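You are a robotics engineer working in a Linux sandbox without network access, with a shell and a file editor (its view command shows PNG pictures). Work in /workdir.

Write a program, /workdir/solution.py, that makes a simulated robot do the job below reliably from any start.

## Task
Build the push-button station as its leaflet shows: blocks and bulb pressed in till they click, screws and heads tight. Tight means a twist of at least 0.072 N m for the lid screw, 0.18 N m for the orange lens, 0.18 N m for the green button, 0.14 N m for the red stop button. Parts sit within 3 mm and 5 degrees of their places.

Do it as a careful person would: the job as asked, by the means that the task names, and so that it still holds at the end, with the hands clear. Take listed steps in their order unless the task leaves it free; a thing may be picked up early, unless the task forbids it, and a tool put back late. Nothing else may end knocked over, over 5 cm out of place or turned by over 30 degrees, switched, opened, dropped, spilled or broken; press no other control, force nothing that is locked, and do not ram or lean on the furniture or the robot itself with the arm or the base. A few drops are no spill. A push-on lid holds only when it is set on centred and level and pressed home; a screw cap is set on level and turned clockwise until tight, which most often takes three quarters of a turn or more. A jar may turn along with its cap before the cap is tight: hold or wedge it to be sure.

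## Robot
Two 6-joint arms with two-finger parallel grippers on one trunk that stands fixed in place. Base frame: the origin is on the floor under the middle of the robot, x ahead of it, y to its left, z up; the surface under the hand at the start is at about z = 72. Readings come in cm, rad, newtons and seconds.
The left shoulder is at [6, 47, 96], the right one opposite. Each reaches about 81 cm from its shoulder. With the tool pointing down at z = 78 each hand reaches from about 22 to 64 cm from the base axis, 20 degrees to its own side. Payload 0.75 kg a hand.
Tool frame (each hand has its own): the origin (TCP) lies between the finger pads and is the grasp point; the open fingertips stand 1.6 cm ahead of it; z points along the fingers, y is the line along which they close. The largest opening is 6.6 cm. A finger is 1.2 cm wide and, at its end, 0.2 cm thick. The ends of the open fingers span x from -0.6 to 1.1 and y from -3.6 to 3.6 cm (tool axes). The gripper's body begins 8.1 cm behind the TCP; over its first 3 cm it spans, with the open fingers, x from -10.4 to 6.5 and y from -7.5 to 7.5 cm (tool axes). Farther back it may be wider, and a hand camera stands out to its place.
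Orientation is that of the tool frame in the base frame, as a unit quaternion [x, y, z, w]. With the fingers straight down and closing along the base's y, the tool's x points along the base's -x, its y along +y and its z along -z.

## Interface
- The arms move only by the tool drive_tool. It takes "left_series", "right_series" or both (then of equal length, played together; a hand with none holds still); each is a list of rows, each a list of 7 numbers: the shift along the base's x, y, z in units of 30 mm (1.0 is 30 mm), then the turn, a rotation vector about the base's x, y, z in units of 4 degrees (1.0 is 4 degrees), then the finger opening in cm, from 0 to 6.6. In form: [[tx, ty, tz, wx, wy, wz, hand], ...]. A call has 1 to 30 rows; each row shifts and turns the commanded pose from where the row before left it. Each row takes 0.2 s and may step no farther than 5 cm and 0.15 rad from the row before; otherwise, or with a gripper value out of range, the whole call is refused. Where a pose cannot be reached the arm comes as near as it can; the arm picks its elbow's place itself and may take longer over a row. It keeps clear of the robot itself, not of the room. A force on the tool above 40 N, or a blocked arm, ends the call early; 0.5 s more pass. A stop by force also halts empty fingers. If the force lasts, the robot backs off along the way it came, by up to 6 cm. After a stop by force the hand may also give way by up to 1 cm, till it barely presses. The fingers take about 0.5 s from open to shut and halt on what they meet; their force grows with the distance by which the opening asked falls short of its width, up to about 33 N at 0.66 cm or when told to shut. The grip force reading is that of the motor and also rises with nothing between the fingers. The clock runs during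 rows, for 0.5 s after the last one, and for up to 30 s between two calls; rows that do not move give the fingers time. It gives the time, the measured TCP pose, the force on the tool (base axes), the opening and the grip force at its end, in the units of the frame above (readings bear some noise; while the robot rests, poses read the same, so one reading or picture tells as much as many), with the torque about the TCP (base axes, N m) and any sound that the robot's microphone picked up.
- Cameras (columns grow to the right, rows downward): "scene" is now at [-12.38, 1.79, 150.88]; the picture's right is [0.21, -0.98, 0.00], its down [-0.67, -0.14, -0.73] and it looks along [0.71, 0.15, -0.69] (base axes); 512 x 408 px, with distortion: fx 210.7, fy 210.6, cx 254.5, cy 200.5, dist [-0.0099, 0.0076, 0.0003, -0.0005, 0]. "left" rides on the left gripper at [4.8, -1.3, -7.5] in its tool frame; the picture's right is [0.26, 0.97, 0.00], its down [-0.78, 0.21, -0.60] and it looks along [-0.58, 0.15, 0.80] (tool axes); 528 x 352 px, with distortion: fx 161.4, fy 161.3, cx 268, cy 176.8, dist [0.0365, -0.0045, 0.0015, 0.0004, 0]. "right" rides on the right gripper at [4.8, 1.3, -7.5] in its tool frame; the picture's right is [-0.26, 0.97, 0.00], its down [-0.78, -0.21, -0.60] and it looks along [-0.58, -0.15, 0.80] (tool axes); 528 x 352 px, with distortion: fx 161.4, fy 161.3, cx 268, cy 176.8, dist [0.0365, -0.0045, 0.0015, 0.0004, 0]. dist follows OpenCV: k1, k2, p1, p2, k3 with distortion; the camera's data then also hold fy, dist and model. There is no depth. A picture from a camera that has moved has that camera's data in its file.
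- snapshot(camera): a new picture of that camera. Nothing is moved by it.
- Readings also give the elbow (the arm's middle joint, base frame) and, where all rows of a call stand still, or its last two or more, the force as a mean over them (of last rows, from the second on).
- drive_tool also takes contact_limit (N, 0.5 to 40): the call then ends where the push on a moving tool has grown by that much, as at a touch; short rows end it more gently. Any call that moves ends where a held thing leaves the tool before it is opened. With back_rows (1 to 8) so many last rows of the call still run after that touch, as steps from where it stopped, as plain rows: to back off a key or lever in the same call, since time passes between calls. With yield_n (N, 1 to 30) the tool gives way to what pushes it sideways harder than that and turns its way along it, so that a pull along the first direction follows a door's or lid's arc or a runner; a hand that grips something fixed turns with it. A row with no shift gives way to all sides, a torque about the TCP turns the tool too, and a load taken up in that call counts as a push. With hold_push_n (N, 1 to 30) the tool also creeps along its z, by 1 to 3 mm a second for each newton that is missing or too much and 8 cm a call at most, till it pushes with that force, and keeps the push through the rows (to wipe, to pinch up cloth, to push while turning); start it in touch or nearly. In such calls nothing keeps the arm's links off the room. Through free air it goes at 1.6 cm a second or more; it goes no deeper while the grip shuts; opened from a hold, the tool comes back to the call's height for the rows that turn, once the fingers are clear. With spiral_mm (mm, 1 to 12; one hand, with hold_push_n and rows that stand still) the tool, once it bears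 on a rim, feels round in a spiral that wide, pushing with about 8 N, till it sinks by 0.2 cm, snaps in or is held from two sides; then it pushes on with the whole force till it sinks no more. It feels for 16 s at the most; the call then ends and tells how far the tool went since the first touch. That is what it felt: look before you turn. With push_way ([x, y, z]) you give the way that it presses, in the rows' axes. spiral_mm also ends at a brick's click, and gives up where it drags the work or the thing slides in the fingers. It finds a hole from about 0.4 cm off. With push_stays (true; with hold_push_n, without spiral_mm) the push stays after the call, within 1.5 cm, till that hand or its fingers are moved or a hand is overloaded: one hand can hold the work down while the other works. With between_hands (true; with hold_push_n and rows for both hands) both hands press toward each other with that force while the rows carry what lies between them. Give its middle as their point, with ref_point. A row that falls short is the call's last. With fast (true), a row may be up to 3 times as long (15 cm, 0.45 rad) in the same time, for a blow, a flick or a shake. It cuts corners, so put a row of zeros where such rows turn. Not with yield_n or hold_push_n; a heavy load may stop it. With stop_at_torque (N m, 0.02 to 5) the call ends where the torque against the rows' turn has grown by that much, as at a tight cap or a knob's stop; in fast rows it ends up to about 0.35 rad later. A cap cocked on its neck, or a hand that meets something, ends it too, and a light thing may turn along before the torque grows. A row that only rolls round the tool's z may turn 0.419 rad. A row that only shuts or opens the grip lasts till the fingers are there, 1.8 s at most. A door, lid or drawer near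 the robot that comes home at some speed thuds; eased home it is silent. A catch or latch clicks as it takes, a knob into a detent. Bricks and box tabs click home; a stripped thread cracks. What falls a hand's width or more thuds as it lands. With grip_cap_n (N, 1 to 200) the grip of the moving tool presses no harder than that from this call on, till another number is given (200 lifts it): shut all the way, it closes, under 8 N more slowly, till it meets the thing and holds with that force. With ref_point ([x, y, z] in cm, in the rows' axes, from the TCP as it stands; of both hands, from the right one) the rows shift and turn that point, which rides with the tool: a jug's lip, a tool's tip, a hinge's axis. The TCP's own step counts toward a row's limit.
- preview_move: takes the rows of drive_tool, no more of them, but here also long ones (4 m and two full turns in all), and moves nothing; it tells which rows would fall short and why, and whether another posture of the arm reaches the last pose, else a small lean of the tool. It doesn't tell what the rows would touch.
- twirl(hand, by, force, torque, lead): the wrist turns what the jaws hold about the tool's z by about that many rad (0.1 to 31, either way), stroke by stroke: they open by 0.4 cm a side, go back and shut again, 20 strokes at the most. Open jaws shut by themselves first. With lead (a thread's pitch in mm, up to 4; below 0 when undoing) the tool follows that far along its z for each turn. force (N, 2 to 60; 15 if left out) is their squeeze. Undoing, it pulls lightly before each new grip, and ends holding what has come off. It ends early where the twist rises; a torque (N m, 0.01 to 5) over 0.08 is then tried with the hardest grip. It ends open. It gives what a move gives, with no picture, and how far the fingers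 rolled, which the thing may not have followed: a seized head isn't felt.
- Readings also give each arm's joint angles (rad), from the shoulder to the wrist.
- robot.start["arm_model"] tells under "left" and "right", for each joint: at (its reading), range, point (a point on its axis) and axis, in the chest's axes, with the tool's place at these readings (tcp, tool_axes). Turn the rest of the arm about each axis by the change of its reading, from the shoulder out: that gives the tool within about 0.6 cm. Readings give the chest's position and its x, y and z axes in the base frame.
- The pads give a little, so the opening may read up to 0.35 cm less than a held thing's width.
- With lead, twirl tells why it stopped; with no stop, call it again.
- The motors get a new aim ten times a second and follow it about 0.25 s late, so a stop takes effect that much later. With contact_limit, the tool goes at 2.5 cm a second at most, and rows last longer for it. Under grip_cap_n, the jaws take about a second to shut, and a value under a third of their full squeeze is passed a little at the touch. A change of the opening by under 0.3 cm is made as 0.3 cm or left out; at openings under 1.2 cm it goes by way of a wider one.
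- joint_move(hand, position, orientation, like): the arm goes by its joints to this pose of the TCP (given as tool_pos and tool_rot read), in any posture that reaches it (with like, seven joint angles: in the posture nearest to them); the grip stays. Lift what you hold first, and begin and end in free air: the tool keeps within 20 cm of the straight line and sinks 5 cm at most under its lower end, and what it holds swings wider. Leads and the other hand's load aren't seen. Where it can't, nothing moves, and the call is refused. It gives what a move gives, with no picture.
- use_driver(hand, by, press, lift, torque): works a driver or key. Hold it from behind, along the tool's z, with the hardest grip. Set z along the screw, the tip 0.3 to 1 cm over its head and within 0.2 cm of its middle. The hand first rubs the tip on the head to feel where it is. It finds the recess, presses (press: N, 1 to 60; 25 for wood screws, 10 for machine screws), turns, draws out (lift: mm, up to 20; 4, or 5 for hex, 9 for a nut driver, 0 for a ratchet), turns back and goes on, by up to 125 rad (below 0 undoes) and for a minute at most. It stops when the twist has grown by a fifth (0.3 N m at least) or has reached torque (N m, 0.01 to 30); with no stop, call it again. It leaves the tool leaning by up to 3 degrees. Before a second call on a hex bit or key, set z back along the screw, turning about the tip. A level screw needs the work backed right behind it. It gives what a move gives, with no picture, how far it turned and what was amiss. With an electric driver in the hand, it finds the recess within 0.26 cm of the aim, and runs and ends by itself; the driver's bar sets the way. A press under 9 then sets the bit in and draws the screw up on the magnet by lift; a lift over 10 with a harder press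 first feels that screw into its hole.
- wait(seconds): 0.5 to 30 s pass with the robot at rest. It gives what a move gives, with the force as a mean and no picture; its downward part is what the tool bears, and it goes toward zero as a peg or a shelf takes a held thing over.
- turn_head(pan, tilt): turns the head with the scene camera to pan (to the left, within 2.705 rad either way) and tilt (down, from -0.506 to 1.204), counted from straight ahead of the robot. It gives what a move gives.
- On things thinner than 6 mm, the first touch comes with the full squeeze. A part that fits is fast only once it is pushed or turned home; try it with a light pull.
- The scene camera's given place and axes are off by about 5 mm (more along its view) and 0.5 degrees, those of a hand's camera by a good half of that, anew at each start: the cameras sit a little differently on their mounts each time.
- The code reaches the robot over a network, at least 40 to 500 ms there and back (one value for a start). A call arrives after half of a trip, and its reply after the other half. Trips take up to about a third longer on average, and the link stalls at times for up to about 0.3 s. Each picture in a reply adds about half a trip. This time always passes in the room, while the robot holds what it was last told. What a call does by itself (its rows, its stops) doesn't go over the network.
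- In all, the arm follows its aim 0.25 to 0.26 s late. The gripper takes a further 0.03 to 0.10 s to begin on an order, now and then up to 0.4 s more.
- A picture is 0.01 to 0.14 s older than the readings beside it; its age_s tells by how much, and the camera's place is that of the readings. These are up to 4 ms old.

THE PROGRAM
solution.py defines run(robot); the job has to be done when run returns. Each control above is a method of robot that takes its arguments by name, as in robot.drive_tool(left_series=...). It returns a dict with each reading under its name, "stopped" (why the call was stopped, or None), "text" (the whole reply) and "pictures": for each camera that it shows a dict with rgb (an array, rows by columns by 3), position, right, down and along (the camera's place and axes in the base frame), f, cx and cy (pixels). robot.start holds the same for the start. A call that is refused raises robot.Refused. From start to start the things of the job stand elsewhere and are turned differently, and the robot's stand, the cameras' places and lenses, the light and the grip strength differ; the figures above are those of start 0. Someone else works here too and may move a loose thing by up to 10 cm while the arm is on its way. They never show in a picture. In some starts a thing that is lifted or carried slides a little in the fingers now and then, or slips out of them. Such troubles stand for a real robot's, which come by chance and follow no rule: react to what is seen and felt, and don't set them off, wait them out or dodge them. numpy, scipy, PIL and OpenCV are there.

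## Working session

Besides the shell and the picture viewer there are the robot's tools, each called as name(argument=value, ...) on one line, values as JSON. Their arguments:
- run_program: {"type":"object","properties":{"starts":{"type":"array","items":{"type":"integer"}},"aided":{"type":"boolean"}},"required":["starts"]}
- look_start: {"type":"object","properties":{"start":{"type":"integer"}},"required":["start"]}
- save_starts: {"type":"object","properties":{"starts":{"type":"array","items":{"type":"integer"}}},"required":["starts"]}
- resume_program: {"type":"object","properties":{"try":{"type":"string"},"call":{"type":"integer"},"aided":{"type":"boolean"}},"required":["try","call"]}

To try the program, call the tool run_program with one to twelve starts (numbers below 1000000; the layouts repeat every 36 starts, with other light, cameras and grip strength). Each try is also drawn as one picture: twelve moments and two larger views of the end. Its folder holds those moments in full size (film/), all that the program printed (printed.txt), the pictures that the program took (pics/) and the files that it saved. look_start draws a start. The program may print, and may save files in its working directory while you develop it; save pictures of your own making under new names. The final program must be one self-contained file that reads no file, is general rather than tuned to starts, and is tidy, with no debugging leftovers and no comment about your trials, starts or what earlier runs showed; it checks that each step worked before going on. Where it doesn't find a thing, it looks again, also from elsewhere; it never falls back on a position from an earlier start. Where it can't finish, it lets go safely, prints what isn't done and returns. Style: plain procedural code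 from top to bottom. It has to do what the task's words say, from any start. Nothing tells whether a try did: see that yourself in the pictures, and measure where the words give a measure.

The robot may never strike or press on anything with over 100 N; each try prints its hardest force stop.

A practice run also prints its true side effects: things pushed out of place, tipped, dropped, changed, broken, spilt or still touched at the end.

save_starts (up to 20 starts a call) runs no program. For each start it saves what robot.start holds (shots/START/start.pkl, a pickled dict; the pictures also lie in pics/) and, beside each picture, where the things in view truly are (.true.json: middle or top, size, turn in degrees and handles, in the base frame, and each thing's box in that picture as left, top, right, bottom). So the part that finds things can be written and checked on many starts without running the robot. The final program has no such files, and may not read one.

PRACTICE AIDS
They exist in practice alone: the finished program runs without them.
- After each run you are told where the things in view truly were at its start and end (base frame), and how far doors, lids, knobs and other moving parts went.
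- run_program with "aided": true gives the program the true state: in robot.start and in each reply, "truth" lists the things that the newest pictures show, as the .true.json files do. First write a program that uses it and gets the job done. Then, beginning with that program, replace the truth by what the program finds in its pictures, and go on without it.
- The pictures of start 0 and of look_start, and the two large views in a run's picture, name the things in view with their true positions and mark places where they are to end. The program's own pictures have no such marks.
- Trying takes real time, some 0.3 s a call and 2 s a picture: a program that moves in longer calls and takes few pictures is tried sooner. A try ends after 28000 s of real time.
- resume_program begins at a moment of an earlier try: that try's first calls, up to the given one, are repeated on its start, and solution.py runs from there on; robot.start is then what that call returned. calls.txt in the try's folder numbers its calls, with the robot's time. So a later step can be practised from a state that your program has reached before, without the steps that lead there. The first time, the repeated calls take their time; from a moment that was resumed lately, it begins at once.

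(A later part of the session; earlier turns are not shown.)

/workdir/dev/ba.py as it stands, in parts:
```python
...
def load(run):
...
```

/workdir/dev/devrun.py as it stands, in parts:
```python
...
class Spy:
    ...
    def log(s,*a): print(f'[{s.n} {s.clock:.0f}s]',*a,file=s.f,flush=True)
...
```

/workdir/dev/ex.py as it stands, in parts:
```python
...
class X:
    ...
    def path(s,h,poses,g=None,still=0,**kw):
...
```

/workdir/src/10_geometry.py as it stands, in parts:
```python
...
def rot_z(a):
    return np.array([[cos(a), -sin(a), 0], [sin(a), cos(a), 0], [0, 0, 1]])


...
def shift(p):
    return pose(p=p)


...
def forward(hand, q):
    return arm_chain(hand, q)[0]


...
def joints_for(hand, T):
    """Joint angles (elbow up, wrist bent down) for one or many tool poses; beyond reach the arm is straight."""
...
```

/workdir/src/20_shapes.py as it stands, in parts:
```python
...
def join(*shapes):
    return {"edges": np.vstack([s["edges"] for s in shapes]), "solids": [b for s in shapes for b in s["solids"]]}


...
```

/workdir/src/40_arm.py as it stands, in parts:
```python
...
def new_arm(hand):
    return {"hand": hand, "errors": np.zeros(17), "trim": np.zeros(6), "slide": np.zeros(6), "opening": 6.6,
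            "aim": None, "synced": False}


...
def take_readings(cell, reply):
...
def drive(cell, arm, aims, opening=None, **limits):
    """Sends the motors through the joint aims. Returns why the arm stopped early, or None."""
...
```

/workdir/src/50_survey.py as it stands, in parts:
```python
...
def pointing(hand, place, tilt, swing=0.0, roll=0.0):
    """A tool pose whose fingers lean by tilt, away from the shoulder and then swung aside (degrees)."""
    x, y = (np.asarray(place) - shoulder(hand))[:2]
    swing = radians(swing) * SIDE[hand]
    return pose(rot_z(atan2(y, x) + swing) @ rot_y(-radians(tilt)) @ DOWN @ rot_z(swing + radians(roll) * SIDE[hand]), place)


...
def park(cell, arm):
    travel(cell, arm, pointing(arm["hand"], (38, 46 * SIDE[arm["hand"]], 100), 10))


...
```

```bash
cd /workdir; cat src/25_kit.py src/30_vision.py
```

```text
# ---------------------------------------------------------------- the kit and the gripper (cm)
# Each part has its origin in the middle of its foot, z up and x away from the robot, as it sits in the station.

TABLE, BOARD_TOP = 72.0, 72.9
PITCH, SCREW_SPAN, SEAT_FLOOR, CASE_TOP, LID_TOP, COLLAR_TOP, TOWER_TOP = 4.6, 7.8, 1.1, 3.46, 2.88, 3.86, 3.28


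def block_shape(*extras):
    outline = [(-1.89, 0), (1.89, 0), (1.89, 2.14), (0.89, 2.14), (0.89, TOWER_TOP), (-0.89, TOWER_TOP),
               (-0.89, 2.14), (-1.89, 2.14)]
    return join(moved(prism(outline, (-0.89, 0.89)), pose(rot_x(pi / 2))),
                filler((-1.89, 1.89), (-0.89, 0.89), (0, 2.14)), filler((-0.89, 0.89), (-0.89, 0.89), (2, TOWER_TOP)),
                *extras)


def case_shape():
    shapes = [box((-5.44, 5.44), (-11.44, 11.44), (0, 0.63), 0.5), filler((-1, 1), (8.8, 10.6), (0.8, 3)),
              prism(rectangle((-2.9, 2.9), (-8.8, 8.8)), (0.63, CASE_TOP), 0.5)]
    for side in (1, -1):
        shapes += [filler((2.3 * side, 2.9 * side), (-6.7, 6.7), (0, 3.85)),
                   filler((-2.9, 2.9), (6.7 * side, 8.8 * side), (0, CASE_TOP)),
                   filler((-2, 2), (6.4 * side, 6.7 * side), (3.2, 3.85)),
                   marking(circle(0, SCREW_SPAN * side, 0.28, 10), CASE_TOP)]
    for y in (-PITCH, 0, PITCH):
        shapes += [marking(rectangle((-a, a), (y - b, y + b)), 1.53, 0.4) for a, b in ((1.92, 0.95), (2.17, 1.19))]
    return join(*shapes)


def lid_shape():
    collar = join(lathe([(1.09, LID_TOP), (1.09, COLLAR_TOP)], (0,), 24, 0.3), marking(circle(0, 0, 0.76), COLLAR_TOP))
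    return join(box((-2.9, 2.9), (-8.8, 8.8), (0, LID_TOP), 0.5),
                *[moved(collar, shift(y * Y)) for y in (-PITCH, 0, PITCH)],
                *[marking(circle(0, y, 0.29, 10), LID_TOP) for y in (-SCREW_SPAN, SCREW_SPAN)])


def plate_shape():
    rim = circle(0, 0, 1.57, 40)
    return join(box((-2.9, -1.8), (-1.53, 1.53), (0, 0.85), 0.2), marking(rim[-15:] + rim[:16], 0.18, closed=False),
                marking(circle(0, 0, 1.14, 32), 0.18),
                *[marking([(-1.19, 1.05 * side), (-1.19, 1.53 * side), (-1.8, 1.53 * side)], 0.14, 0.2, False)
                  for side in (1, -1)])


def fingers(gap):
    return join(*[moved(FINGER, np.diag([1.0, side, 1, 1]) @ shift(gap / 2 * Y)) for side in (1, -1)])


BOARD = join(marking(rectangle((-16.4, 16.4), (-36.88, 36.88)), 0, 1.0), filler((-16.5, 16.5), (-37, 37), (-0.9, -0.01)),
             box((-0.48, 2.5), (-23, -15), (0, 2.38), 0.5))
CASE, LID, PLATE = case_shape(), lid_shape(), plate_shape()
SWITCH_BLOCK = block_shape(box((-0.29, 0.29), (-0.29, 0.29), (TOWER_TOP, 3.78)))
LAMP_BLOCK = block_shape(marking(circle(0, 0, 0.49, 16), TOWER_TOP))
BULB = join(lathe([(0.42, 1.03), (0.59, 1.2), (0.59, 2.2), (0.3, 2.6)], (0,), 24), lathe([(0.42, 0), (0.42, 1.03)], (), 24))
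SCREW = join(lathe([(0.43, 3.65), (0.43, 3.9), (0.36, 3.98)], (), 24), lathe([(0.23, 0), (0.23, 3.65)], (), 16))
LENS = join(lathe([(1.46, 1.18), (1.43, 2.04), (0.9, 2.55), (0.3, 2.7)], (0,)), lathe([(1.48, 0), (1.48, 1.18)]))
GREEN_BUTTON = join(lathe([(1.5, 1.12), (1.5, 1.45)], (0,)), lathe([(1.1, 1.45), (1.1, 1.84)], (1,)),
                    lathe([(1.5, 0), (1.5, 1.12)]))
STOP_BUTTON = join(lathe([(1.48, 1.53), (1.88, 1.74), (1.88, 2.46), (1.3, 2.8), (0.3, 2.88)], (0,)),
                   lathe([(1.48, 0), (1.48, 1.53)]))

FINGER_LINES = [((0.81, 0, 1.6), (-0.17, 0, 1.6)), ((-0.17, -0.01, 1.6), (-2.52, 0.646, -4.986)),
                ((0.825, 0.227, 1.587), (1.828, 2.365, -3.386)), ((0.214, 0.206, -0.224), (0.984, 0.622, -4.282)),
                ((-1.643, 0.729, -5.591), (1.649, 0.757, -5.576))]
FINGER = join({"edges": np.vstack([edge_rows(a, b, X, -X, 1, 0.12) for a, b in FINGER_LINES]), "solids": []},
              hull([(0.9, -0.06, 1.66), (-0.27, -0.06, 1.66), (0.9, 0.28, 1.66), (-0.27, 0.28, 1.66), (2.15, 0.5, -4),
                    (1.95, 2.55, -3.7), (-2.75, 0.62, -5.4), (-2.5, 2.7, -5.4), (-1.9, 2.5, -3.6), (2, 0.65, -5.6)]),
              hull([(x, y, z) for x, z in ((1.9, -3.7), (2.8, -4.6), (2.85, -5.4), (2.2, -7.5), (-2.2, -7.5), (-2.6, -5.4))
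                    for y in (0.55, 2.8)]))
RAIL = filler((-2, 1.5), (-8, 8), (-9, -6.7))
MOUNT = {"left": pose(rot_z(radians(75.16)) @ rot_x(radians(-36.62)), (4.93, -1.35, -7.43)),
         "right": pose(rot_z(radians(104.84)) @ rot_x(radians(-36.64)), (4.86, 1.16, -7.48))}
# ---------------------------------------------------------------- fitting shapes to pictures
# A view holds a picture, its lens, its camera's pose and the solids that ride in front of it.

def light_of(rgb):
    """A picture in linear light, in which a blurred edge is symmetric."""
    return cv2.GaussianBlur(255 * (rgb.astype(np.float32) / 255) ** 2.2, (0, 0), 0.5)


def view_of(picture):
    lens = np.array([[picture["f"], 0, picture["cx"]], [0, picture.get("fy", picture["f"]), picture["cy"]], [0, 0, 1]])
    axes = Rotation.from_matrix(np.c_[picture["right"], picture["down"], picture["along"]]).as_matrix()
    rgb = np.asarray(picture["rgb"], np.uint8)
    return {"rgb": rgb, "tone": light_of(rgb), "lens": lens, "dist": np.array(picture.get("dist", [0] * 5), float),
            "camera": pose(axes, picture["position"]), "solids": []}


def project(view, points):
    """Pixels and depths of points in the base frame."""
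    local = (np.asarray(points, float) - view["camera"][:3, 3]) @ view["camera"][:3, :3]
    depth = np.maximum(local[..., 2], 1e-3)
    x, y = np.clip(local[..., 0] / depth, -2.2, 2.2), np.clip(local[..., 1] / depth, -1.6, 1.6)
    k1, k2, p1, p2 = view["dist"][:4]
    r2 = x * x + y * y
    scale = 1 + k1 * r2 + k2 * r2 * r2
    bent = np.stack([x * scale + 2 * p1 * x * y + p2 * (r2 + 2 * x * x),
                     y * scale + 2 * p2 * x * y + p1 * (r2 + 2 * y * y)], axis=-1)
    return bent * view["lens"].diagonal()[:2] + view["lens"][:2, 2], local[..., 2]


def rays(view, pixels):
    flat = cv2.undistortPoints(np.asarray(pixels, float).reshape(-1, 1, 2), view["lens"], view["dist"])[:, 0]
    return unit(np.c_[flat, np.ones(len(flat))] @ view["camera"][:3, :3].T)


def on_level(view, pixels, z):
    """Where the lines of sight through pixels meet the height z."""
    eye, way = view["camera"][:3, 3], rays(view, pixels)
    return eye + way * ((z - eye[2]) / np.minimum(way[:, 2:], -1e-3))


def in_picture(view, pixels, depth, margin=4):
    rows, columns = view["rgb"].shape[:2]
    return (depth > 2) & (pixels > margin).all(-1) & (pixels < (columns - margin, rows - margin)).all(-1)


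def hidden(eye, points, solids, inset=0.02):
    """Which points lie behind or inside one of the solids."""
    covered = np.zeros(len(points), bool)
    sight = points - eye
    way = unit(sight)
    for corners, planes in solids:
        middle = corners.mean(0)
        radius2, offset = ((corners - middle) ** 2).sum(1).max(), middle - eye
        near = np.flatnonzero(~covered & (offset @ offset - (way @ offset) ** 2 < radius2))
        if len(near):
            rate = sight[near] @ planes[:, :3].T + 1e-12
            crossing = -(planes[:, :3] @ eye + planes[:, 3] + inset) / rate
            enter, leave = np.where(rate < 0, crossing, 0).max(1), np.where(rate > 0, crossing, 1).min(1)
            covered[near] = np.maximum(enter, 0) < np.minimum(leave, 1)
    return covered


def sample(image, pixels):
    return cv2.remap(image, pixels.astype(np.float32), None, cv2.INTER_LINEAR, borderMode=cv2.BORDER_REPLICATE)


def visible_edges(view, shape, T, others=()):
    """Numbers of the edge rows that the camera can see when the shape is at T."""
    edges, eye = shape["edges"], apply(inverse(T), view["camera"][:3, 3])
    sight = eye - edges[:, :3]
    first, second = (sight * edges[:, 6:9]).sum(1) > 0, (sight * edges[:, 9:12]).sum(1) > 0
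    keep = np.flatnonzero((first != second) | (first & (edges[:, 12] > 0)))
    keep = keep[in_picture(view, *project(view, apply(T, edges[keep, :3])))]
    keep = keep[~hidden(eye, edges[keep, :3], shape["solids"])]
    return keep[~hidden(view["camera"][:3, 3], apply(T, edges[keep, :3]), view["solids"] + list(others))]


def edge_pixels(view, edges, T):
    """For edge rows: points, pixels, normals in the picture, and the length in pixels that each stands for."""
    points = apply(T, edges[:, :3])
    pixels = project(view, points)[0]
    along = (project(view, points + 0.01 * edges[:, 3:6] @ T[:3, :3].T)[0] - pixels) / 0.01
    return points, pixels, unit(along[:, ::-1] * (1, -1)), np.linalg.norm(along, axis=1) * edges[:, 13]


def edge_candidates(view, pixels, normals, reach):
    """Offsets along the normals, and strengths (0 to 1), of the three clearest steps in colour near each pixel."""
    steps = np.arange(-reach - 1.5, reach + 1.6, 0.5)
    line = pixels[:, None] + steps[None, :, None] * normals[:, None]
    aside = (normals[:, ::-1] * (1, -1))[:, None]
    strips = [sample(view["tone"], line + k * aside) for k in (-1, 0, 1)]
    profile = sum(strips) / 3
    across = np.linalg.norm(profile[:, 4:] + profile[:, 3:-1] - profile[:, 1:-3] - profile[:, :-4], axis=2) / 3
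    along = np.linalg.norm(strips[2] - strips[0], axis=2)[:, 3:-3] / 2
    before, here, after = across[:, :-2], across[:, 1:-1], across[:, 2:]
    contrast = np.maximum(here - 1.2 * along, 0) * 20 / (profile[:, 3:-3].mean(2) + 2) ** 0.75
    peaks = np.where((here > before) & (here >= after), contrast, 0)
    best = np.argsort(-peaks, axis=1)[:, :3]
    offsets = steps[3:-3] + 0.25 * (after - before) / np.maximum(2 * here - before - after, 1e-6)
    strength = np.take_along_axis(peaks, best, 1)
    return np.take_along_axis(offsets, best, 1).clip(-99, 99), strength ** 2 / (strength ** 2 + 3.0 ** 2)


def pixel_gradient(view, points, pixels, normals):
    """How far each pixel moves along its normal for a shift of its point."""
    return np.stack([((project(view, points + 0.01 * axis)[0] - pixels) * normals).sum(1) / 0.01
                     for axis in np.eye(3)], axis=1)


def edge_evidence(view, shape, T, reach, others=()):
    """For each visible edge: how it moves in the picture as T is nudged, the steps in colour near it, its weight."""
    edges = shape["edges"][visible_edges(view, shape, T, others)]
    if not len(edges):
        return np.zeros((0, 6)), np.zeros((0, 3)), np.zeros((0, 3)), np.zeros(0)
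    points, pixels, normals, spans = edge_pixels(view, edges, T)
    gradient = pixel_gradient(view, points, pixels, normals)
    slopes = np.c_[gradient, np.cross(points - T[:3, 3], gradient)]
    return (slopes, *edge_candidates(view, pixels, normals, reach), np.minimum(spans, 6))


def best_step(evidence, known, pull, reach):
    """The step that best explains the evidence and the prior residuals; the share of edges found; their length."""
    slopes, offsets, strengths, weights = map(np.concatenate, zip(*evidence))
    step = np.zeros(slopes.shape[1])
    for width in np.geomspace(0.7 * reach, max(0.2 * reach, 0.5), 6):
        match = strengths * np.exp(-0.5 * ((offsets - (slopes @ step)[:, None]) / width) ** 2)
        share = match / (match.sum(1, keepdims=True) + 0.15) * (weights / (6 * width ** 2))[:, None]
        normal = (slopes.T * share.sum(1)) @ slopes + pull.T @ pull + 1e-3 * np.eye(len(step))
        step = np.linalg.solve(normal, slopes.T @ (share * offsets).sum(1) - pull.T @ known)
    match = strengths * np.exp(-0.5 * ((offsets - (slopes @ step)[:, None]) / 0.7) ** 2)
    return step, match.max(1) @ weights / (weights.sum() + 1e-9), weights.sum()


def fit(views, shape, T, prior, reaches=(6, 3, 2), others=()):
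    """Moves a shape from T onto the edges in the views.

    prior(T) gives residuals, in standard deviations, for what else is known about the pose.
    Returns the pose, the share of the visible edges that were found, and their length in pixels.
    """
    for reach in reaches:
        known = prior(T)
        pull = np.stack([(prior(nudge(T, 1e-4 * axis)) - known) / 1e-4 for axis in np.eye(6)], axis=1)
        evidence = [edge_evidence(view, shape, T, reach, others) for view in views]
        step, found, length = best_step(evidence, known, pull, reach)
        T = nudge(T, step)
    return T, found, length


def near_pose(T0, shift_sd, turn_sd):
    """A prior that ties a pose to T0 (cm and degrees, one number or one for each base axis)."""
    spread = np.r_[np.ones(3) * shift_sd, np.radians(np.ones(3) * turn_sd)]
    return lambda T: difference(T, T0) / spread
```

```bash
cd /workdir; cat src/40_arm.py src/50_survey.py
```

```text
# ---------------------------------------------------------------- the arms: readings, errors and fine motion
# An arm's "errors" are the shift (3) and tilt (2) of its base, its joint offsets (6) and its camera's offset (6).

ERROR_SPREAD = np.r_[0.5, 0.5, 0.4, np.radians([0.5, 0.5, 0.8, 0.7, 0.7, 3, 3, 3]), 0.3, 0.3, 0.5, np.radians([0.3] * 3)]
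FRICTION = np.array([4.7, 13, 10, 2, 2, 5]) / 1000
SLACK = np.array([1.2, 6, 6, 8, 14, 8]) / 1000
EASE = np.array([0.5, 0.5, 0.1, 0.5, 1.0, 0.1])
GAIN = 0.5
SAG = np.array([0, 0.40, 0.52, 0.8, 1.0, 0]) / 1000
STIFFNESS = np.array([43, 250, 227, 78, 60, 10.4])


class Setback(Exception):
    """A step did not work and has to be begun again."""


def new_arm(hand):
    return {"hand": hand, "errors": np.zeros(17), "trim": np.zeros(6), "slide": np.zeros(6), "opening": 6.6,
            "aim": None, "synced": False}


def base_of(hand, errors):
    return shift(shoulder(hand) + errors[:3]) @ pose(rot([*errors[3:5], 0])) @ shift(-shoulder(hand))


def tool_at(hand, errors, q):
    return base_of(hand, errors) @ forward(hand, q + errors[5:11])


def camera_at(hand, errors, q):
    return tool_at(hand, errors, q) @ nudge(MOUNT[hand], errors[11:17])


def tool_pose(arm, q=None):
    """Where the tool truly is at the joint readings q, or now."""
    return tool_at(arm["hand"], arm["errors"], arm["q"] if q is None else q)


def readings_for(arm, T):
    """The joint readings at which the tool truly is at T."""
    return joints_for(arm["hand"], inverse(base_of(arm["hand"], arm["errors"])) @ T) - arm["errors"][5:11]


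def blend(hand, angles, T):
    """Joint angles from two noisy readings of them: the angles themselves and a tool pose."""
    trust = 1 / np.r_[[0.012] * 3, [0.0008] * 3]
    rows = np.vstack([jacobian(hand, angles) * trust[:, None], np.eye(6) / 0.0005])
    return angles + np.linalg.lstsq(rows, np.r_[difference(T, forward(hand, angles)) * trust, np.zeros(6)], rcond=None)[0]


def take_readings(cell, reply):
    for hand, arm in cell["arms"].items():
        T = pose(Rotation.from_quat(reply[hand + "_tool_rot"]).as_matrix(), reply[hand + "_tool_pos"])
        arm["q"] = blend(hand, np.array(reply[hand + "_joint angles"])[[0, 1, 3, 4, 5, 6]], T)
        arm["gap"] = reply[hand + "_finger_gap"]
        arm["force"] = np.array(reply.get(hand + "_mean force", reply[hand + "_wrist_force"]), float)
        arm["moment"] = np.array(reply[hand + "_moment"], float)
    cell["clicks"] += reply["text"].lower().count("click")


def rows_between(hand, start, end):
    """Rows that follow the straight line between two sets of joint angles."""
    roll_only = np.abs(end - start)[:5].max() < 1e-9
    count = 1
    while True:
        poses = [forward(hand, start + (end - start) * k / count) for k in range(count + 1)]
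        steps = np.array([difference(b, a) for a, b in zip(poses, poses[1:])])
        excess = max(np.linalg.norm(steps[:, :3], axis=1).max() / 4.0,
                     np.linalg.norm(steps[:, 3:], axis=1).max() / (0.4 if roll_only else 0.145))
        if excess <= 1:
            return np.c_[steps[:, :3] / 3, np.degrees(steps[:, 3:]) / 4].tolist()
        count = max(count + 1, int(count * excess))


def drive(cell, arm, aims, opening=None, **limits):
    """Sends the motors through the joint aims. Returns why the arm stopped early, or None."""
    hand, rows = arm["hand"], []
    if opening is not None:
        arm["opening"] = float(np.clip(opening, 0, 6.6))
    for aim in aims:
        rows += [row + [arm["opening"]] for row in rows_between(hand, arm["aim"], aim)]
        arm["aim"] = aim
    for first in range(0, len(rows), 30):
        reply = cell["robot"].drive_tool(**{hand + "_series": rows[first:first + 30]}, **limits)
        take_readings(cell, reply)
        stop = reply["stopped"] or ("out of reach" if "out of reach" in reply["text"] else None)
        if stop:
            arm["aim"], arm["synced"] = arm["q"].copy(), False
            return stop
    return None


def sag(hand, q):
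    """What has to be added to joint aims to bear the arm's own weight."""
    T, axes, points = arm_chain(hand, q)
    return SAG * (axes * np.cross(apply(T, (0.6, 0, -10.5)) - points, Z)).sum(1)


def synchronise(cell, arm):
    """In free air: gives the motors an aim that is known exactly, at the place where the arm is."""
    aim = arm["q"] + sag(arm["hand"], arm["q"])
    arm["goal"] = arm["q"].copy()
    T = forward(arm["hand"], aim)
    try:
        reply = cell["robot"].joint_move(hand=arm["hand"], position=T[:3, 3].tolist(), like=np.insert(aim, 2, 0).tolist(),
                                         orientation=Rotation.from_matrix(T[:3, :3]).as_quat().tolist())
    except cell["robot"].Refused:
        arm["aim"] = arm["q"].copy() if arm["aim"] is None else arm["aim"]
        return
    take_readings(cell, reply)
    arm["aim"], arm["synced"], arm["trim"] = aim, not reply["stopped"], np.zeros(6)


def aims_along(arm, path):
    """Joint aims that take the arm through the joint readings of a path, against its weight and friction."""
    aims = []
    for q in path:
        arm["slide"], arm["goal"] = np.clip(arm["slide"] + (q - arm["goal"]) / 0.002, -1, 1), q
        aims.append(q + sag(arm["hand"], q) + arm["trim"] + FRICTION * arm["slide"])
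    return aims


def follow(cell, arm, path, opening=None, rest=0):
    aims = aims_along(arm, path)
    stop = drive(cell, arm, aims + aims[-1:] * rest, opening)
    if stop:
        raise Setback(f"the {arm['hand']} arm stopped: {stop}")


def glide(cell, arm, T, stride=1.5, opening=None, rest=0):
    """Takes the tool to T along a straight line."""
    start = tool_pose(arm)
    step = difference(T, start)
    count = int(np.linalg.norm(step[:3]) / stride + np.linalg.norm(step[3:]) / 0.14) + 1
    follow(cell, arm, [readings_for(arm, nudge(start, step * (k + 1) / count)) for k in range(count)], opening, rest)


def correct(arm, point=(0, 0, 1.5)):
    """In free air: learns from where the arm has come to rest. Returns by how much a point of the tool is off.

    Joints that are clearly off are put right one by one; the rest is left to the joints that move most easily.
    """
    T, axes, points = arm_chain(arm["hand"], arm["q"])
    levers, error = np.cross(axes, apply(T, point) - points).T, arm["goal"] - arm["q"]
    clear = np.abs(error) > SLACK
    turned = clear & (arm["slide"] * np.sign(error) < 0.5)
    arm["slide"] = np.where(clear, np.sign(error), arm["slide"])
    rest = EASE * (np.linalg.pinv(levers * EASE) @ levers @ (error * ~clear))
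    arm["trim"] = np.clip(arm["trim"] + 0.7 * error * (clear & ~turned) + GAIN * rest, -0.05, 0.05)
    return -levers @ error


def photograph(cell, arm):
    hand = arm["hand"]
    view = view_of(cell["robot"].snapshot(camera=hand)["pictures"][hand])
    view.update(hand=hand, gap=arm["gap"], q=blend(hand, arm["q"], view["camera"] @ inverse(MOUNT[hand])))
    return place_view(view, arm["errors"])


def place_view(view, errors):
    """Puts a hand's picture, and the fingers in it, where they truly were."""
    view["tool"] = tool_at(view["hand"], errors, view["q"])
    view["camera"] = camera_at(view["hand"], errors, view["q"])
    view["solids"] = moved(join(fingers(view["gap"]), RAIL), view["tool"])["solids"]
    return view
# ---------------------------------------------------------------- survey and calibration

def pointing(hand, place, tilt, swing=0.0, roll=0.0):
    """A tool pose whose fingers lean by tilt, away from the shoulder and then swung aside (degrees)."""
    x, y = (np.asarray(place) - shoulder(hand))[:2]
    swing = radians(swing) * SIDE[hand]
    return pose(rot_z(atan2(y, x) + swing) @ rot_y(-radians(tilt)) @ DOWN @ rot_z(swing + radians(roll) * SIDE[hand]), place)


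def within_reach(arm, T):
    """T, drawn toward the shoulder as far as the arm needs it."""
    inward = unit((shoulder(arm["hand"]) - T[:3, 3]) * (1, 1, 0))
    for _ in range(60):
        if readings_for(arm, T)[2] < 0.6:
            T = shift(inward) @ T
    return T


def park(cell, arm):
    travel(cell, arm, pointing(arm["hand"], (38, 46 * SIDE[arm["hand"]], 100), 10))


def find_station(cell):
    """Rough places of the board and the case, from the head's camera."""
    for tilt in (0.9, 1.05, 0.75):
        take_readings(cell, cell["robot"].turn_head(pan=0.0, tilt=tilt))
        view = view_of(cell["robot"].snapshot(camera="scene")["pictures"]["scene"])
        xs, ys = np.meshgrid(np.arange(15, 85, 0.5), np.arange(-45, 45, 0.5), indexing="ij")
        ground = sample(view["rgb"].astype(np.float32), project(view, np.stack([xs, ys, 0 * xs + 74.5], -1))[0]) + 8
        warmth = np.log(ground[..., 0] / ground[..., 2]).clip(0.15, 0.5)
        guesses = []
        for yaw in np.radians(np.arange(-30, 31, 10)):
            grid = np.abs(np.stack(np.meshgrid(*[np.arange(-16, 16.1, 0.5)] * 2, indexing="ij"), -1) @ rot_z(yaw)[:2, :2])
            inside, around = (grid < (5.5, 11.5)).all(-1), (grid < (8, 14.5)).all(-1)
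            around &= ~inside
            score = cv2.filter2D(warmth, -1, (around / around.sum() - inside / inside.sum()).astype(np.float32))
            guesses.append((score.max(), standing(xs.flat[score.argmax()], ys.flat[score.argmax()], BOARD_TOP, yaw)))
        case = max(guesses, key=lambda guess: guess[0])[1]
        case, case_found, _ = fit([view], CASE, case, lying_near(case, 1, 5), (4, 3, 2))
        board = case @ shift(-4 * X)
        board, board_found, _ = fit([view], BOARD, board, lying_near(board, 2, 5), (8, 4, 2))
        if case_found > 0.3 and board_found > 0.3:
            cell["poses"].update({"board": board, "case": case})
            return
    raise Setback("the case was not found")


def lying_near(T, shift_sd, turn_sd):
    return near_pose(T, (shift_sd, shift_sd, 0.01), (0.05, 0.05, turn_sd))


def survey_poses(cell, hand):
    """Poses from which a hand sees its side of the bench."""
    side, board = SIDE[hand], cell["poses"]["board"]
    stops = [(-4, 36, 92, 25, 0, 0), (15, 37, 91, 40, 0, 0), (20, 18, 90, 40, 0, 20), (19, 2, 89, 45, 15, -20),
             (1, 18, 92, 30, 0, 0), (-9, 19, 90, 20, 0, 30), (-6, 1, 92, 30, 0, 0)]
    return [pointing(hand, (*apply(board, (x, y * side, 0))[:2], z), *angles) for x, y, z, *angles in stops]


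def calibration_poses(cell, hand):
    """Poses from which a hand sees the case, with its wrist bent and rolled in many ways."""
    side, case = SIDE[hand], cell["poses"]["case"]
    stops = [(-5, 0, 85, 35, -60, -60), (-7, 8, 84, 0, 0, -150), (-2, 5, 84, 35, 70, -70), (1, 0, 83, 40, 0, 0),
             (-3, 3, 85, 20, 0, 80), (-10, 12, 86, -20, 0, 150)]
    return [pointing(hand, (*apply(case, (x, y * side, 0))[:2], z), *angles) for x, y, z, *angles in stops]


def look_from(cell, arm, poses):
    views = []
    for T in poses:
        travel(cell, arm, within_reach(arm, T), 6.6)
        views.append(photograph(cell, arm))
    return views


def camera_offset(hand, views):
    """How the camera sits on its mount, from the outline of the open fingers in the mean of several pictures."""
    view = {**views[0], "tone": np.mean([v["tone"] for v in views], axis=0), "camera": MOUNT[hand], "solids": []}
    outline = moved({**fingers(view["gap"]), "solids": []}, inverse(MOUNT[hand]))
    starts = [shift((x, y, z)) @ MOUNT[hand] for x in (-0.3, 0.3) for y in (-0.3, 0.3) for z in (-0.7, 0, 0.7)]
    fits = [fit([view], outline, T, near_pose(MOUNT[hand], 0.5, 0.2), (24, 12, 5, 2)) for T in starts]
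    T = max(fits, key=lambda result: result[1])[0]
    return difference(MOUNT[hand] @ inverse(T) @ MOUNT[hand], MOUNT[hand])


def locate_camera(view, scene):
    """The pose of a camera that may be some degrees off, from the edges of the scene; and the share found."""
    camera = view["camera"]
    seen = moved(scene, inverse(camera))
    turns = [(0, 0, 0), (1, 1, 1), (1, -1, -1), (-1, 1, -1), (-1, -1, 1)]
    fits = [fit([view], seen, camera @ pose(rot(0.04 * np.array(turn))), near_pose(camera, 1, 5), (14, 8, 4, 2))
            for turn in turns]
    T, found, _ = max(fits, key=lambda result: result[1])
    return camera @ inverse(T) @ camera, found


def camera_slopes(view, errors):
    """How the camera of a view is nudged by each of its arm's errors."""
    here = camera_at(view["hand"], errors, view["q"])
    return np.stack([difference(camera_at(view["hand"], errors + 1e-5 * axis, view["q"]), here) / 1e-5
                     for axis in np.eye(17)], axis=1)


def calibrate(cell, arm, views):
    """Finds an arm's errors from its pictures of the board and the case. Returns the share of edges found."""
    hand, poses = arm["hand"], cell["poses"]
    expected, spread = np.r_[np.zeros(11), camera_offset(hand, views)], np.r_[ERROR_SPREAD[:11], [1e-4] * 6]
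    scene = join(moved(BOARD, poses["board"]), moved(CASE, poses["case"]))
    located = [(view, *locate_camera(place_view(view, expected), scene)) for view in views]
    trust = 1 / np.r_[[0.15] * 3, [0.006] * 3]
    slopes = np.array([camera_slopes(view, expected) * trust[:, None] for view in views])
    misses = np.array([difference(camera, view["camera"]) * trust for view, camera, _ in located])
    weights = quality = np.array([found ** 4 for _, _, found in located]) / 0.6 ** 4
    for _ in range(8):
        normal = np.einsum("n,nij,nik->jk", weights, slopes, slopes) + np.diag(spread ** -2.0)
        change = np.linalg.solve(normal, np.einsum("n,nij,ni->j", weights, slopes, misses))
        weights = quality / (1 + ((misses - slopes @ change) ** 2).mean(1))
    arm["errors"] = expected + change
    return expected


def adjust_together(cell, views, expected):
    """Refines both arms' errors and the places of board and case on all edges. Returns the share found."""
    spread = np.r_[ERROR_SPREAD[:11], ERROR_SPREAD[:11], [0.7, 0.7, 0.01] * 2]
    columns = {"left": slice(0, 11), "right": slice(11, 22), "board": slice(22, 25), "case": slice(25, 28)}
    arms, poses = cell["arms"], cell["poses"]
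    for reach in (5, 3, 2, 2):
        evidence = []
        for view in views:
            errors = arms[view["hand"]]["errors"]
            by_errors = camera_slopes(place_view(view, errors), errors)[:, :11]
            for name, shape in (("board", BOARD), ("case", CASE)):
                slopes, *rest = edge_evidence(view, shape, poses[name], reach)
                lever = np.cross(poses[name][:3, 3] - view["camera"][:3, 3], slopes[:, :3])
                wide = np.zeros((len(slopes), len(spread)))
                wide[:, columns[view["hand"]]] = -np.c_[slopes[:, :3], slopes[:, 3:] + lever] @ by_errors
                wide[:, columns[name]] = slopes[:, [0, 1, 5]]
                evidence.append((wide, *rest))
        known = np.r_[arms["left"]["errors"][:11], arms["right"]["errors"][:11], np.zeros(6)] / spread
        step, found, _ = best_step(evidence, 3 * known, np.diag(3 / spread), reach)
        for hand, arm in arms.items():
            arm["errors"][:11] += step[columns[hand]]
        for name in ("board", "case"):
            poses[name] = nudge(poses[name], np.insert(step[columns[name]], 2, [0, 0, 0]))
    for view in views:
        place_view(view, arms[view["hand"]]["errors"])
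    return found
```

```bash
cd /workdir; cat solution.py dev/base.py dev/devrun.py dev/tmp_travel.py dev/a5.py; ls runs; ls runs/011_start5; head -c 2500 runs/011_start5/trace.txt
```

```text
import sys; sys.path.insert(0,'/workdir/dev')
import base; exec(open('/workdir/dev/tmp_travel.py').read(),base.__dict__)
from devrun import *
def run(robot):
    robot=Spy(robot); log=[]
    cell={"robot":robot,"arms":{h:new_arm(h) for h in SIDE},"poses":{},"clicks":0}
    take_readings(cell,robot.start)
    for arm in cell['arms'].values(): park(cell,arm)
    arm=cell['arms']['left']
    for var,(gain,ease,slack) in enumerate([(0,[1]*6,[1.2,6,6,8,14,8]),(.5,[.5,.5,.1,.5,1,.1],[1.2,6,6,8,14,8]),(.5,[1,1,1,.1,.1,.1],[1.2,4,4,10,20,10])]):
      base.GAIN=gain; base.EASE=np.array(ease); base.SLACK=np.array(slack)/1000; rng=np.random.default_rng(0)
      for k in range(10):
        T=within_reach(arm,pointing('left',(rng.uniform(35,55),rng.uniform(0,20),82),rng.uniform(0,45)*(k%2),rng.uniform(-40,40),rng.uniform(-90,90)))
        arm['trim']*=0; base.travel(cell,arm,shift(5*Z)@T); log.append((var,k,-1,arm['aim'],arm['q'],arm['goal'],arm['slide'],np.zeros(3)))
        for i,z in enumerate((3,2.4,1.9,1.5,1.2,.9,.6,.3,0)):
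            glide(cell,arm,shift(z*Z)@T); sl=arm['slide']; log.append((var,k,i,arm['aim'],arm['q'],arm['goal'],sl,correct(arm)))
    pickle.dump(log,open('log.pkl','wb'))
import glob,os,sys,pickle,time,json
os.environ.setdefault('OPENBLAS_NUM_THREADS','1')
for _f in sorted(glob.glob(os.environ.get('SRC','/workdir/src')+'/*.py')): exec(compile(open(_f).read(),_f,'exec'))
np.set_printoptions(precision=3,suppress=True,linewidth=200)
def rawview(pic):
    rgb=pic['rgb'].astype(np.float32)
    return dict(rgb=rgb,tone=cv2.GaussianBlur(255*(rgb/255)**2.2,(0,0),0.5),lens=np.array([[pic['f'],0,pic['cx']],[0,pic['fy'],pic['cy']],[0,0,1.]]),dist=np.array(pic['dist'],float),
        camera=pose(Rotation.from_matrix(np.c_[pic['right'],pic['down'],pic['along']]).as_matrix(),pic['position']),solids=[])
def draw(view,items,sc=2,crop=None,text='',flip=True,gamma=0.75):
    "items: (shape,T[,colour[,others]]); crop: (point3d, half)"
    im=(255*(np.clip(view['rgb'][...,::-1],0,255)/255.)**gamma).astype(np.uint8)
    o=np.zeros(2)
    if crop is not None:
        c=project(view,crop[0])[0] if len(crop[0])==3 else np.array(crop[0]); hw=np.ones(2,int)*crop[1]
        o=np.round(c-hw); im=cv2.warpAffine(im,np.float32([[1,0,-o[0]],[0,1,-o[1]]]),tuple(int(k) for k in 2*hw))
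    im=cv2.resize(im,None,fx=sc,fy=sc,interpolation=cv2.INTER_CUBIC)
    for it in items:
        sh,T=it[:2]; col=it[2] if len(it)>2 else (255,255,0)
        e=sh['edges'][visible_edges(view,sh,T,it[3] if len(it)>3 else ())]
        if not len(e): continue
        for u in project(view,apply(T,e[:,:3]))[0]:
            u=((u-o)+0.5)*sc-0.5
            cv2.circle(im,(int(round(u[0]*8)),int(round(u[1]*8))),5 if sc<3 else 8,col,-1,cv2.LINE_AA,3)
    if flip and view['rgb'].shape[0]==352: im=im[::-1,::-1].copy()
    for k,t in enumerate(text.split('\n')): cv2.putText(im,t,(4,14+14*k),0,0.45,(0,255,255),1)
    return im
def grid(ims,cols,out='/workdir/v/a.png'):
    H=max(i.shape[0] for i in ims);W=max(i.shape[1] for i in ims);R=(len(ims)+cols-1)//cols
    o=np.zeros((R*H,cols*W,3),np.uint8)
    for k,i in enumerate(ims): o[k//cols*H:k//cols*H+i.shape[0],k%cols*W:k%cols*W+i.shape[1]]=i
    cv2.imwrite(out,o)
"dev harness: logs calls, keeps views"
from base import *
class Spy:
    def __init__(s,robot): s._r=robot; s.Refused=robot.Refused; s.start=robot.start; s.truth={}; s.f=open('trace.txt','w'); s.n=0; s.clock=0; s.note(robot.start)
    def note(s,r):
        for t in r.get('truth',[]): s.truth[t['name']+(str(round(t['centre'][1])) if t['name']=='lid screw' else '')]=t
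        s.clock=r.get('clock',s.clock)
    def __getattr__(s,name):
        def call(**kw):
            r=getattr(s._r,name)(**kw); s.n+=1; s.note(r)
            notes=[l for l in r['text'].split('\n') if l and not l.startswith(('clock','left_','right_','chest','head pan','left joints','right joints','taken','truth'))]
            if notes or r.get('stopped'): s.log('NOTE',name,r.get('stopped'),notes)
            return r
        return call
    def log(s,*a): print(f'[{s.n} {s.clock:.0f}s]',*a,file=s.f,flush=True)
def slim(v): return {k:x for k,x in v.items() if k not in('tone','tints','open')}
def travel(cell,arm,T,opening=None):
    if not arm['synced']: synchronise(cell,arm)
    q0,q1=arm['q'],readings_for(arm,T); n=int(abs(q1-q0).max()/.3)+1; path=[]
    z=min(tool_pose(arm)[2,3],T[2,3])
    for k in range(1,n+1):
        q=q0+(q1-q0)*k/n; q[1]-=max(0,z-tool_pose(arm,q)[2,3])/50; path.append(q)
    follow(cell,arm,path,opening,1)
from base import *
L=pickle.load(open(sorted(glob.glob('/workdir/runs/*/log.pkl'))[-1],'rb')); np.set_printoptions(precision=1)
for var in sorted({l[0] for l in L}):
    E=np.array([rot_z(l[4][0])@l[7]*10 for l in L if l[0]==var and l[2]>=0]).reshape(10,-1,3); print(var,'rms per step'); print(np.sqrt((E**2).mean(0)).T)
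    if var==1: print(E[:,:,0])
lag=np.array([l[3]-l[4] for l in L])*1000; sl=np.array([l[6] for l in L]); base_=np.array([sag('left',l[4])/np.maximum(SAG,1e-9) for l in L]); first=np.array([l[2]<0 for l in L])
for j in range(6):
    A=np.c_[sl[:,j],base_[:,j],np.ones(len(L)),sl[:,j]*first]; c=np.linalg.lstsq(A,lag[:,j],rcond=None)[0]; print(j,c.round(3).tolist(),np.std(lag[:,j]-A@c).round(2))
003_start7
004_start7
005_start7
006_start2
006_start7
006_start8
007_start10
007_start13
007_start20
007_start3
008_start13
008_start7
009_start7
010_start0
010_start14
010_start2
010_start24
010_start28
010_start5
011_start5
calls.txt
film
film.png
log.pkl
pics
printed.txt
solution.py
trace.txt
```

View /workdir/start0/pics/000_scene.png

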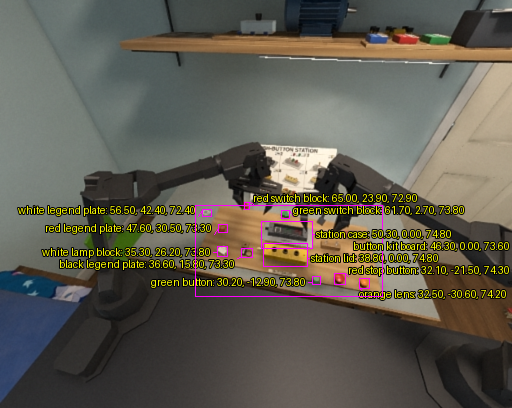

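```bash
cd /workdir/dev; cat > a6.py <<'E'
from base import *
L=pickle.load(open('/workdir/runs/011_start5/log.pkl','rb')); np.set_printoptions(precision=1,formatter={'float':lambda x:'%6.1f'%x})
for l in L:
    if l[0]==0 and l[1] in(0,1,2,4):
        var,k,i,aim,q,goal,sl,miss=l
        print(k,'%2d'%i,'lag',(aim-q)*1000,'sl',sl,'err',(q-goal)*1000,'mm',rot_z(q[0])@miss*10, q if i<0 else '')
E
python a6.py; sed -n 1,30p ../runs/011_start5/calls.txt | cut -c1-200
```

```text
0 -1 lag [  -3.2  -28.4   12.6    0.9  -14.3   -8.7] sl [   1.0    1.0   -1.0   -0.9    1.0   -1.0] err [   7.9   18.0  -38.0   -3.1   16.6    3.7] mm [   0.0    0.0    0.0] [   0.8    1.1    0.4   -0.0    1.6   -1.0]
0  0 lag [  -9.2  -41.7   -2.2    2.0   -3.2   -3.5] sl [  -1.0   -1.0    1.0   -0.2   -1.0   -1.0] err [   4.6    5.2   -3.2   -2.9    1.5   -1.5] mm [  -0.3   -2.1   -2.1] 
0  1 lag [  -8.6  -21.2  -20.5    1.2    6.2   -3.2] sl [  -1.0    0.1    1.0   -0.2   -1.0   -1.0] err [   0.7   -1.4   15.1   -2.1   -7.9   -1.8] mm [  -1.6    0.0   -3.7] 
0  2 lag [  -8.4  -10.9  -12.8    0.7    0.9   -3.1] sl [  -1.0    1.0    1.0   -0.2   -1.0   -1.0] err [   0.5    0.5    7.4   -1.5   -2.6   -1.9] mm [  -1.2    0.0   -2.5] 
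0  3 lag [  -8.3  -11.6   -4.1    1.1   -1.4   -3.1] sl [  -1.0    1.0    1.0   -0.2   -1.0   -1.0] err [   0.5    1.2   -1.3   -2.0   -0.2   -1.9] mm [   0.2    0.2   -0.3] 
0  4 lag [  -8.5  -13.3   -5.0    1.1   -0.1   -3.2] sl [  -1.0    1.0    1.0   -0.2   -1.0   -1.0] err [   0.6    2.9   -0.4   -2.0   -1.6   -1.8] mm [   0.0    0.1   -1.6] 
0  5 lag [  -7.8  -11.5   -9.0    1.4    1.4   -3.0] sl [  -1.0    1.0    1.0   -0.2   -1.0   -1.0] err [  -0.1    1.0    3.7   -2.2   -3.1   -2.0] mm [  -0.4    0.5   -1.7] 
0  6 lag [  -7.0   -9.8  -13.8    1.3    4.5   -3.6] sl [  -1.0    1.0    1.0   -0.2   -1.0   -1.0] err [  -0.9   -0.6    8.5   -2.2   -6.2   -1.4] mm [  -0.7    1.0   -2.2] 
0  7 lag [  -7.2   -7.4   -8.8    1.1    3.3   -3.6] sl [  -1.0    1.0    1.0   -0.2   -1.0   -1.0] err [  -0.7   -3.1    3.5   -2.0   -4.9   -1.4] mm [   0.7    0.9    0.8] 
0  8 lag [  -7.2   -5.4  -11.4    1.1    2.7   -3.6] sl [  -1.0    1.0    1.0   -0.2   -1.0   -1.0] err [  -0.7   -5.0    6.1   -2.0   -4.4   -1.4] mm [   0.2    0.9    1.2] 
1 -1 lag [  -4.1  -32.2   -2.4   -1.4   -8.2   -5.3] sl [  -1.0   -1.0    1.0   -1.0   -1.0   -1.0] err [  -0.6   -2.0   -3.9   -1.2    1.3    0.3] mm [   0.0    0.0    0.0] [   0.6    0.6    1.5   -0.1    0.5   -1.3]
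1  0 lag [  -3.8   -9.5    3.3    4.8   -6.8   -0.3] sl [  -0.9    1.0    1.0   -1.0   -1.0    1.0] err [  -0.2    1.4   -9.4   -7.5   -0.2    5.3] mm [   3.0    0.9    2.8] 
1  1 lag [  -3.8  -10.6    6.8   -1.9  -13.4    4.6] sl [  -0.9    1.0    1.0   -1.0   -1.0    1.0] err [  -0.3    2.4   -6.1   -0.8    6.4    0.4] mm [   0.6    0.3    0.1] 
1  2 lag [  -3.8   -5.6   -3.8   -4.1   -3.0    5.3] sl [  -0.9    1.0    1.0   -1.0   -1.0    1.0] err [  -0.2   -2.5    8.9    1.4   -4.0   -0.3] mm [  -2.0   -0.1   -1.3] 
1  3 lag [  -3.5   -7.2  -13.3    7.7  -10.3   -4.8] sl [  -0.9    1.0    0.0   -1.0   -1.0    1.0] err [  -0.6   -0.9    8.5  -10.4    3.4    9.8] mm [  -3.4    1.3   -2.9] 
1  4 lag [  -3.8   -8.3  -14.2    1.9   -1.6   -6.8] sl [  -0.9    1.0   -0.3    0.3   -1.0   -0.2] err [  -0.2    0.1    6.4   -2.0   -5.4    5.9] mm [  -1.3    0.2   -1.8] 
1  5 lag [  -3.5   -6.6  -13.2   -2.6   -1.0    1.4] sl [  -0.9    1.0   -0.4   -0.5   -1.0    0.7] err [  -0.5   -1.5    4.9    1.0   -6.0    1.9] mm [  -0.4    0.1   -0.2] 
1  6 lag [  -3.6   -8.5   -6.4    1.5   -1.1   -1.2] sl [  -0.9    1.0    0.2   -1.0   -1.0    1.0] err [  -0.4    0.3    4.2   -4.2   -5.8    6.2] mm [  -0.4    0.5   -1.0] 
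1  7 lag [  -3.8   -7.7   -2.5   -7.4   -0.9    7.3] sl [  -0.9    1.0    0.8   -1.0   -1.0    1.0] err [  -0.2   -0.5    5.7    4.8   -6.0   -2.3] mm [  -0.9   -0.4   -1.1] 
1  8 lag [  -3.5   -7.0   -6.3   -3.0    2.5    6.0] sl [  -0.9    1.0    1.0   -1.0   -1.0    1.0] err [  -0.5   -1.2   11.7    0.4   -9.4   -1.0] mm [  -2.3    0.1   -2.4] 
2 -1 lag [   4.0   -0.7  -31.0    3.0    8.1    9.1] sl [   1.0    1.0   -1.0    1.0    1.0    1.0] err [   0.7   -9.4    5.6   -1.3   -5.6   -4.1] mm [   0.0    0.0    0.0] [   0.8    1.0    0.6   -0.0    1.5   -0.7]
2  0 lag [   2.8   -0.7  -22.9    1.8    4.0    0.2] sl [   0.8    1.0    1.0    1.0   -1.0    1.0] err [   1.1   -9.4   17.6   -0.1   -5.5    4.8] mm [  -1.9   -0.6    0.2] 
2  1 lag [   3.0    3.0  -34.3    2.3   12.6    0.2] sl [   0.8    1.0    1.0    1.0   -1.0    1.0] err [   0.9   -6.6   29.0   -0.6  -14.1    4.8] mm [  -3.4   -0.4   -4.8] 
2  2 lag [   3.1    4.0  -31.7    1.8   16.7    0.2] sl [   0.8    1.0    1.0    1.0   -1.0    1.0] err [   0.8   -3.0   26.4   -0.1  -18.3    4.8] mm [  -2.4   -0.5   -6.1] 
2  3 lag [   3.3    1.2  -23.9    1.8    6.6    0.3] sl [   0.8    1.0    1.0    1.0   -1.0    1.0] err [   0.6   -0.1   18.6   -0.1   -8.1    4.7] mm [  -3.0   -0.3   -5.4] 
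2  4 lag [   2.9    1.3  -21.4    1.7    7.4    0.2] sl [   0.8    1.0    1.0    1.0   -1.0    1.0] err [   1.0   -0.3   16.2   -0.0   -8.9    4.8] mm [  -2.2   -0.6   -4.6] 
2  5 lag [   2.9    2.9  -28.8    2.2    9.2    0.2] sl [   0.8    1.0    1.0    1.0   -1.0    1.0] err [   1.0   -1.9   23.6   -0.6  -10.7    4.8] mm [  -3.6   -0.4   -5.9] 
2  6 lag [   2.9    2.3  -25.7    2.2    7.0    0.2] sl [   0.8    1.0    1.0    1.0   -1.0    1.0] err [   1.0   -1.3   20.5   -0.6   -8.6    4.8] mm [  -3.4   -0.4   -5.3] 
2  7 lag [   3.0   -0.2  -20.2    1.7    6.1    0.2] sl [   0.8    1.0    1.0    1.0   -1.0    1.0] err [   0.9    1.2   15.0   -0.1   -7.7    4.8] mm [  -2.5   -0.5   -5.1] 
2  8 lag [   2.8   -4.3  -17.3    1.6    2.9    0.2] sl [   0.8    1.0    1.0    1.0   -1.0    1.0] err [   1.1    5.4   12.1    0.1   -4.4    4.8] mm [  -3.2   -0.6   -6.6] 
4 -1 lag [   4.6   -7.6  -16.2   -2.9   -4.0   -8.0] sl [   1.0    1.0   -1.0   -1.0    1.0   -1.0] err [   0.1   -0.6   -8.6    0.7    6.5    3.0] mm [   0.0    0.0    0.0] [   1.0    0.7    1.1    0.0    1.3   -0.4]
4  0 lag [   3.2   -3.6   -7.4   -0.5    0.1   -7.8] sl [   1.0    1.0    1.0   -1.0   -1.0   -1.0] err [   1.4   -4.5    2.8   -1.7   -1.5    2.8] mm [   0.0   -0.4    1.6] 
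4  1 lag [  -6.9   -5.4   -8.5    0.4    1.7   -5.1] sl [  -1.0    1.0    1.0   -1.0   -1.0   -1.0] err [   2.2   -2.7    3.9   -2.6   -3.1    0.1] mm [  -0.2   -0.6    0.3] 
4  2 lag [  -8.0   -3.7   -8.3    0.1    1.9   -5.0] sl [  -1.0    1.0    1.0   -1.0   -1.0   -1.0] err [   1.8   -4.4    3.8   -2.2   -3.3    0.0] mm [   0.1   -0.5    1.3] 
4  3 lag [  -7.5   -3.5   -9.2    0.1    2.4   -4.8] sl [  -1.0    1.0    1.0   -1.0   -1.0   -1.0] err [  -0.0   -4.6    4.8   -2.2   -3.9   -0.2] mm [  -0.0    0.5    1.1] 
4  4 lag [  -7.9   -3.2   -9.1   -0.1    2.3   -4.9] sl [  -1.0    1.0    1.0   -1.0   -1.0   -1.0] err [   0.4   -4.9    4.7   -2.1   -3.8   -0.1] mm [   0.0    0.2    1.3] 
4  5 lag [  -7.1   -6.6   -7.2    0.6    0.9   -4.8] sl [  -1.0    1.0    1.0   -1.0   -1.0   -1.0] err [  -0.3   -1.5    2.8   -2.7   -2.4   -0.2] mm [  -0.2    0.7    0.0] 
4  6 lag [  -6.7   -7.0   -4.2    0.9    0.1   -4.7] sl [  -1.0    1.0    1.0   -1.0   -1.0   -1.0] err [  -0.8   -1.2   -0.2   -3.0   -1.5   -0.3] mm [   0.6    1.0    0.7] 
4  7 lag [  -6.5   -6.7   -2.9    0.5   -0.3   -4.6] sl [  -1.0    1.0    1.0   -1.0   -1.0   -1.0] err [  -0.9   -1.5   -1.4   -2.6   -1.1   -0.4] mm [   0.9    1.0    1.2] 
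4  8 lag [  -6.6   -3.4   -5.6    0.4   -0.4   -4.7] sl [  -1.0    1.0    1.0   -1.0   -1.0   -1.0] err [  -0.8   -4.8    1.4   -2.6   -1.1   -0.3] mm [   0.5    1.0    2.2] 
1 0.8 s joint_move
2 4.1 s drive_tool
3 4.9 s joint_move
4 7.1 s drive_tool
5 11.4 s drive_tool
6 12.4 s drive_tool
7 13.3 s drive_tool
8 14.2 s drive_tool
9 15.0 s drive_tool
10 15.8 s drive_tool
11 16.6 s drive_tool
12 17.5 s drive_tool
13 18.3 s drive_tool
14 19.1 s drive_tool
15 21.6 s drive_tool
16 22.6 s drive_tool
17 23.4 s drive_tool
18 24.2 s drive_tool
19 25.1 s drive_tool
20 25.9 s drive_tool
21 26.7 s drive_tool
22 27.7 s drive_tool
23 28.5 s drive_tool
24 29.3 s drive_tool
25 31.8 s drive_tool
26 33.0 s drive_tool
27 33.8 s drive_tool
28 34.6 s drive_tool
29 35.5 s drive_tool
30 36.3 s drive_tool
```

```bash
cd /workdir; cat > solution.py <<'E'
import sys; sys.path.insert(0,'/workdir/dev')
import base; exec(open('/workdir/dev/tmp_travel.py').read(),base.__dict__)
from devrun import *
def run(robot):
    robot=Spy(robot); log=[]
    cell={"robot":robot,"arms":{h:new_arm(h) for h in SIDE},"poses":{},"clicks":0}
    take_readings(cell,robot.start)
    for arm in cell['arms'].values(): park(cell,arm)
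    arm=cell['arms']['left']
    def jm(aim):
        T=forward('left',aim)
        r=robot.joint_move(hand='left',position=T[:3,3].tolist(),like=np.insert(aim,2,0).tolist(),orientation=Rotation.from_matrix(T[:3,:3]).as_quat().tolist())
        take_readings(cell,r); arm['aim']=aim
    def rec(tag): log.append((tag,arm['aim'].copy(),arm['q'].copy()))
    T0=pointing('left',(48,10,84),0); q0=joints_for('left',T0)
    jm(q0); rec('jm')
    for k in range(4): drive(cell,arm,[q0]); rec('zero')
    for k in range(6):
        drive(cell,arm,[joints_for('left',shift(2*Z)@T0)]); drive(cell,arm,[q0]); rec('cyc1')
    for k in range(6):
        drive(cell,arm,[joints_for('left',shift(z*Z)@T0) for z in list(np.arange(.2,2.1,.2))+list(np.arange(1.8,-.1,-.2))]); rec('cyc20')
    for j in (4,0,2):
        jm(q0); rec('jm')
        for k in range(1,25): drive(cell,arm,[q0+np.eye(6)[j]*k*(0.002 if j==2 else 0.001)]); rec('stair%d'%j)
    for j in (4,2):
        jm(q0); rec('jm')
        for k in range(1,20): jm(q0+np.eye(6)[j]*k*(0.002 if j==2 else 0.001)); rec('jstair%d'%j)
    pickle.dump(log,open('log.pkl','wb'))
E
cat > dev/a7.py <<'E'
from base import *
L=pickle.load(open(sorted(glob.glob('/workdir/runs/*/log.pkl'))[-1],'rb'))
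q0=L[0][1]; print(q0)
import itertools
for tag,g in itertools.groupby(L,key=lambda l:l[0]):
    g=list(g); print(tag)
    for j in range(6):
        v=[(l[2][j]-q0[j])*1000 for l in g]
        print('  J%d'%(j+1),' '.join('%.0f'%x for x in v) if np.ptp(v)>1 else '%.1f const'%np.mean(v),end='\n' if len(g)>1 else '')
    if len(g)==1: print()
E
```

```text
(no output)
```

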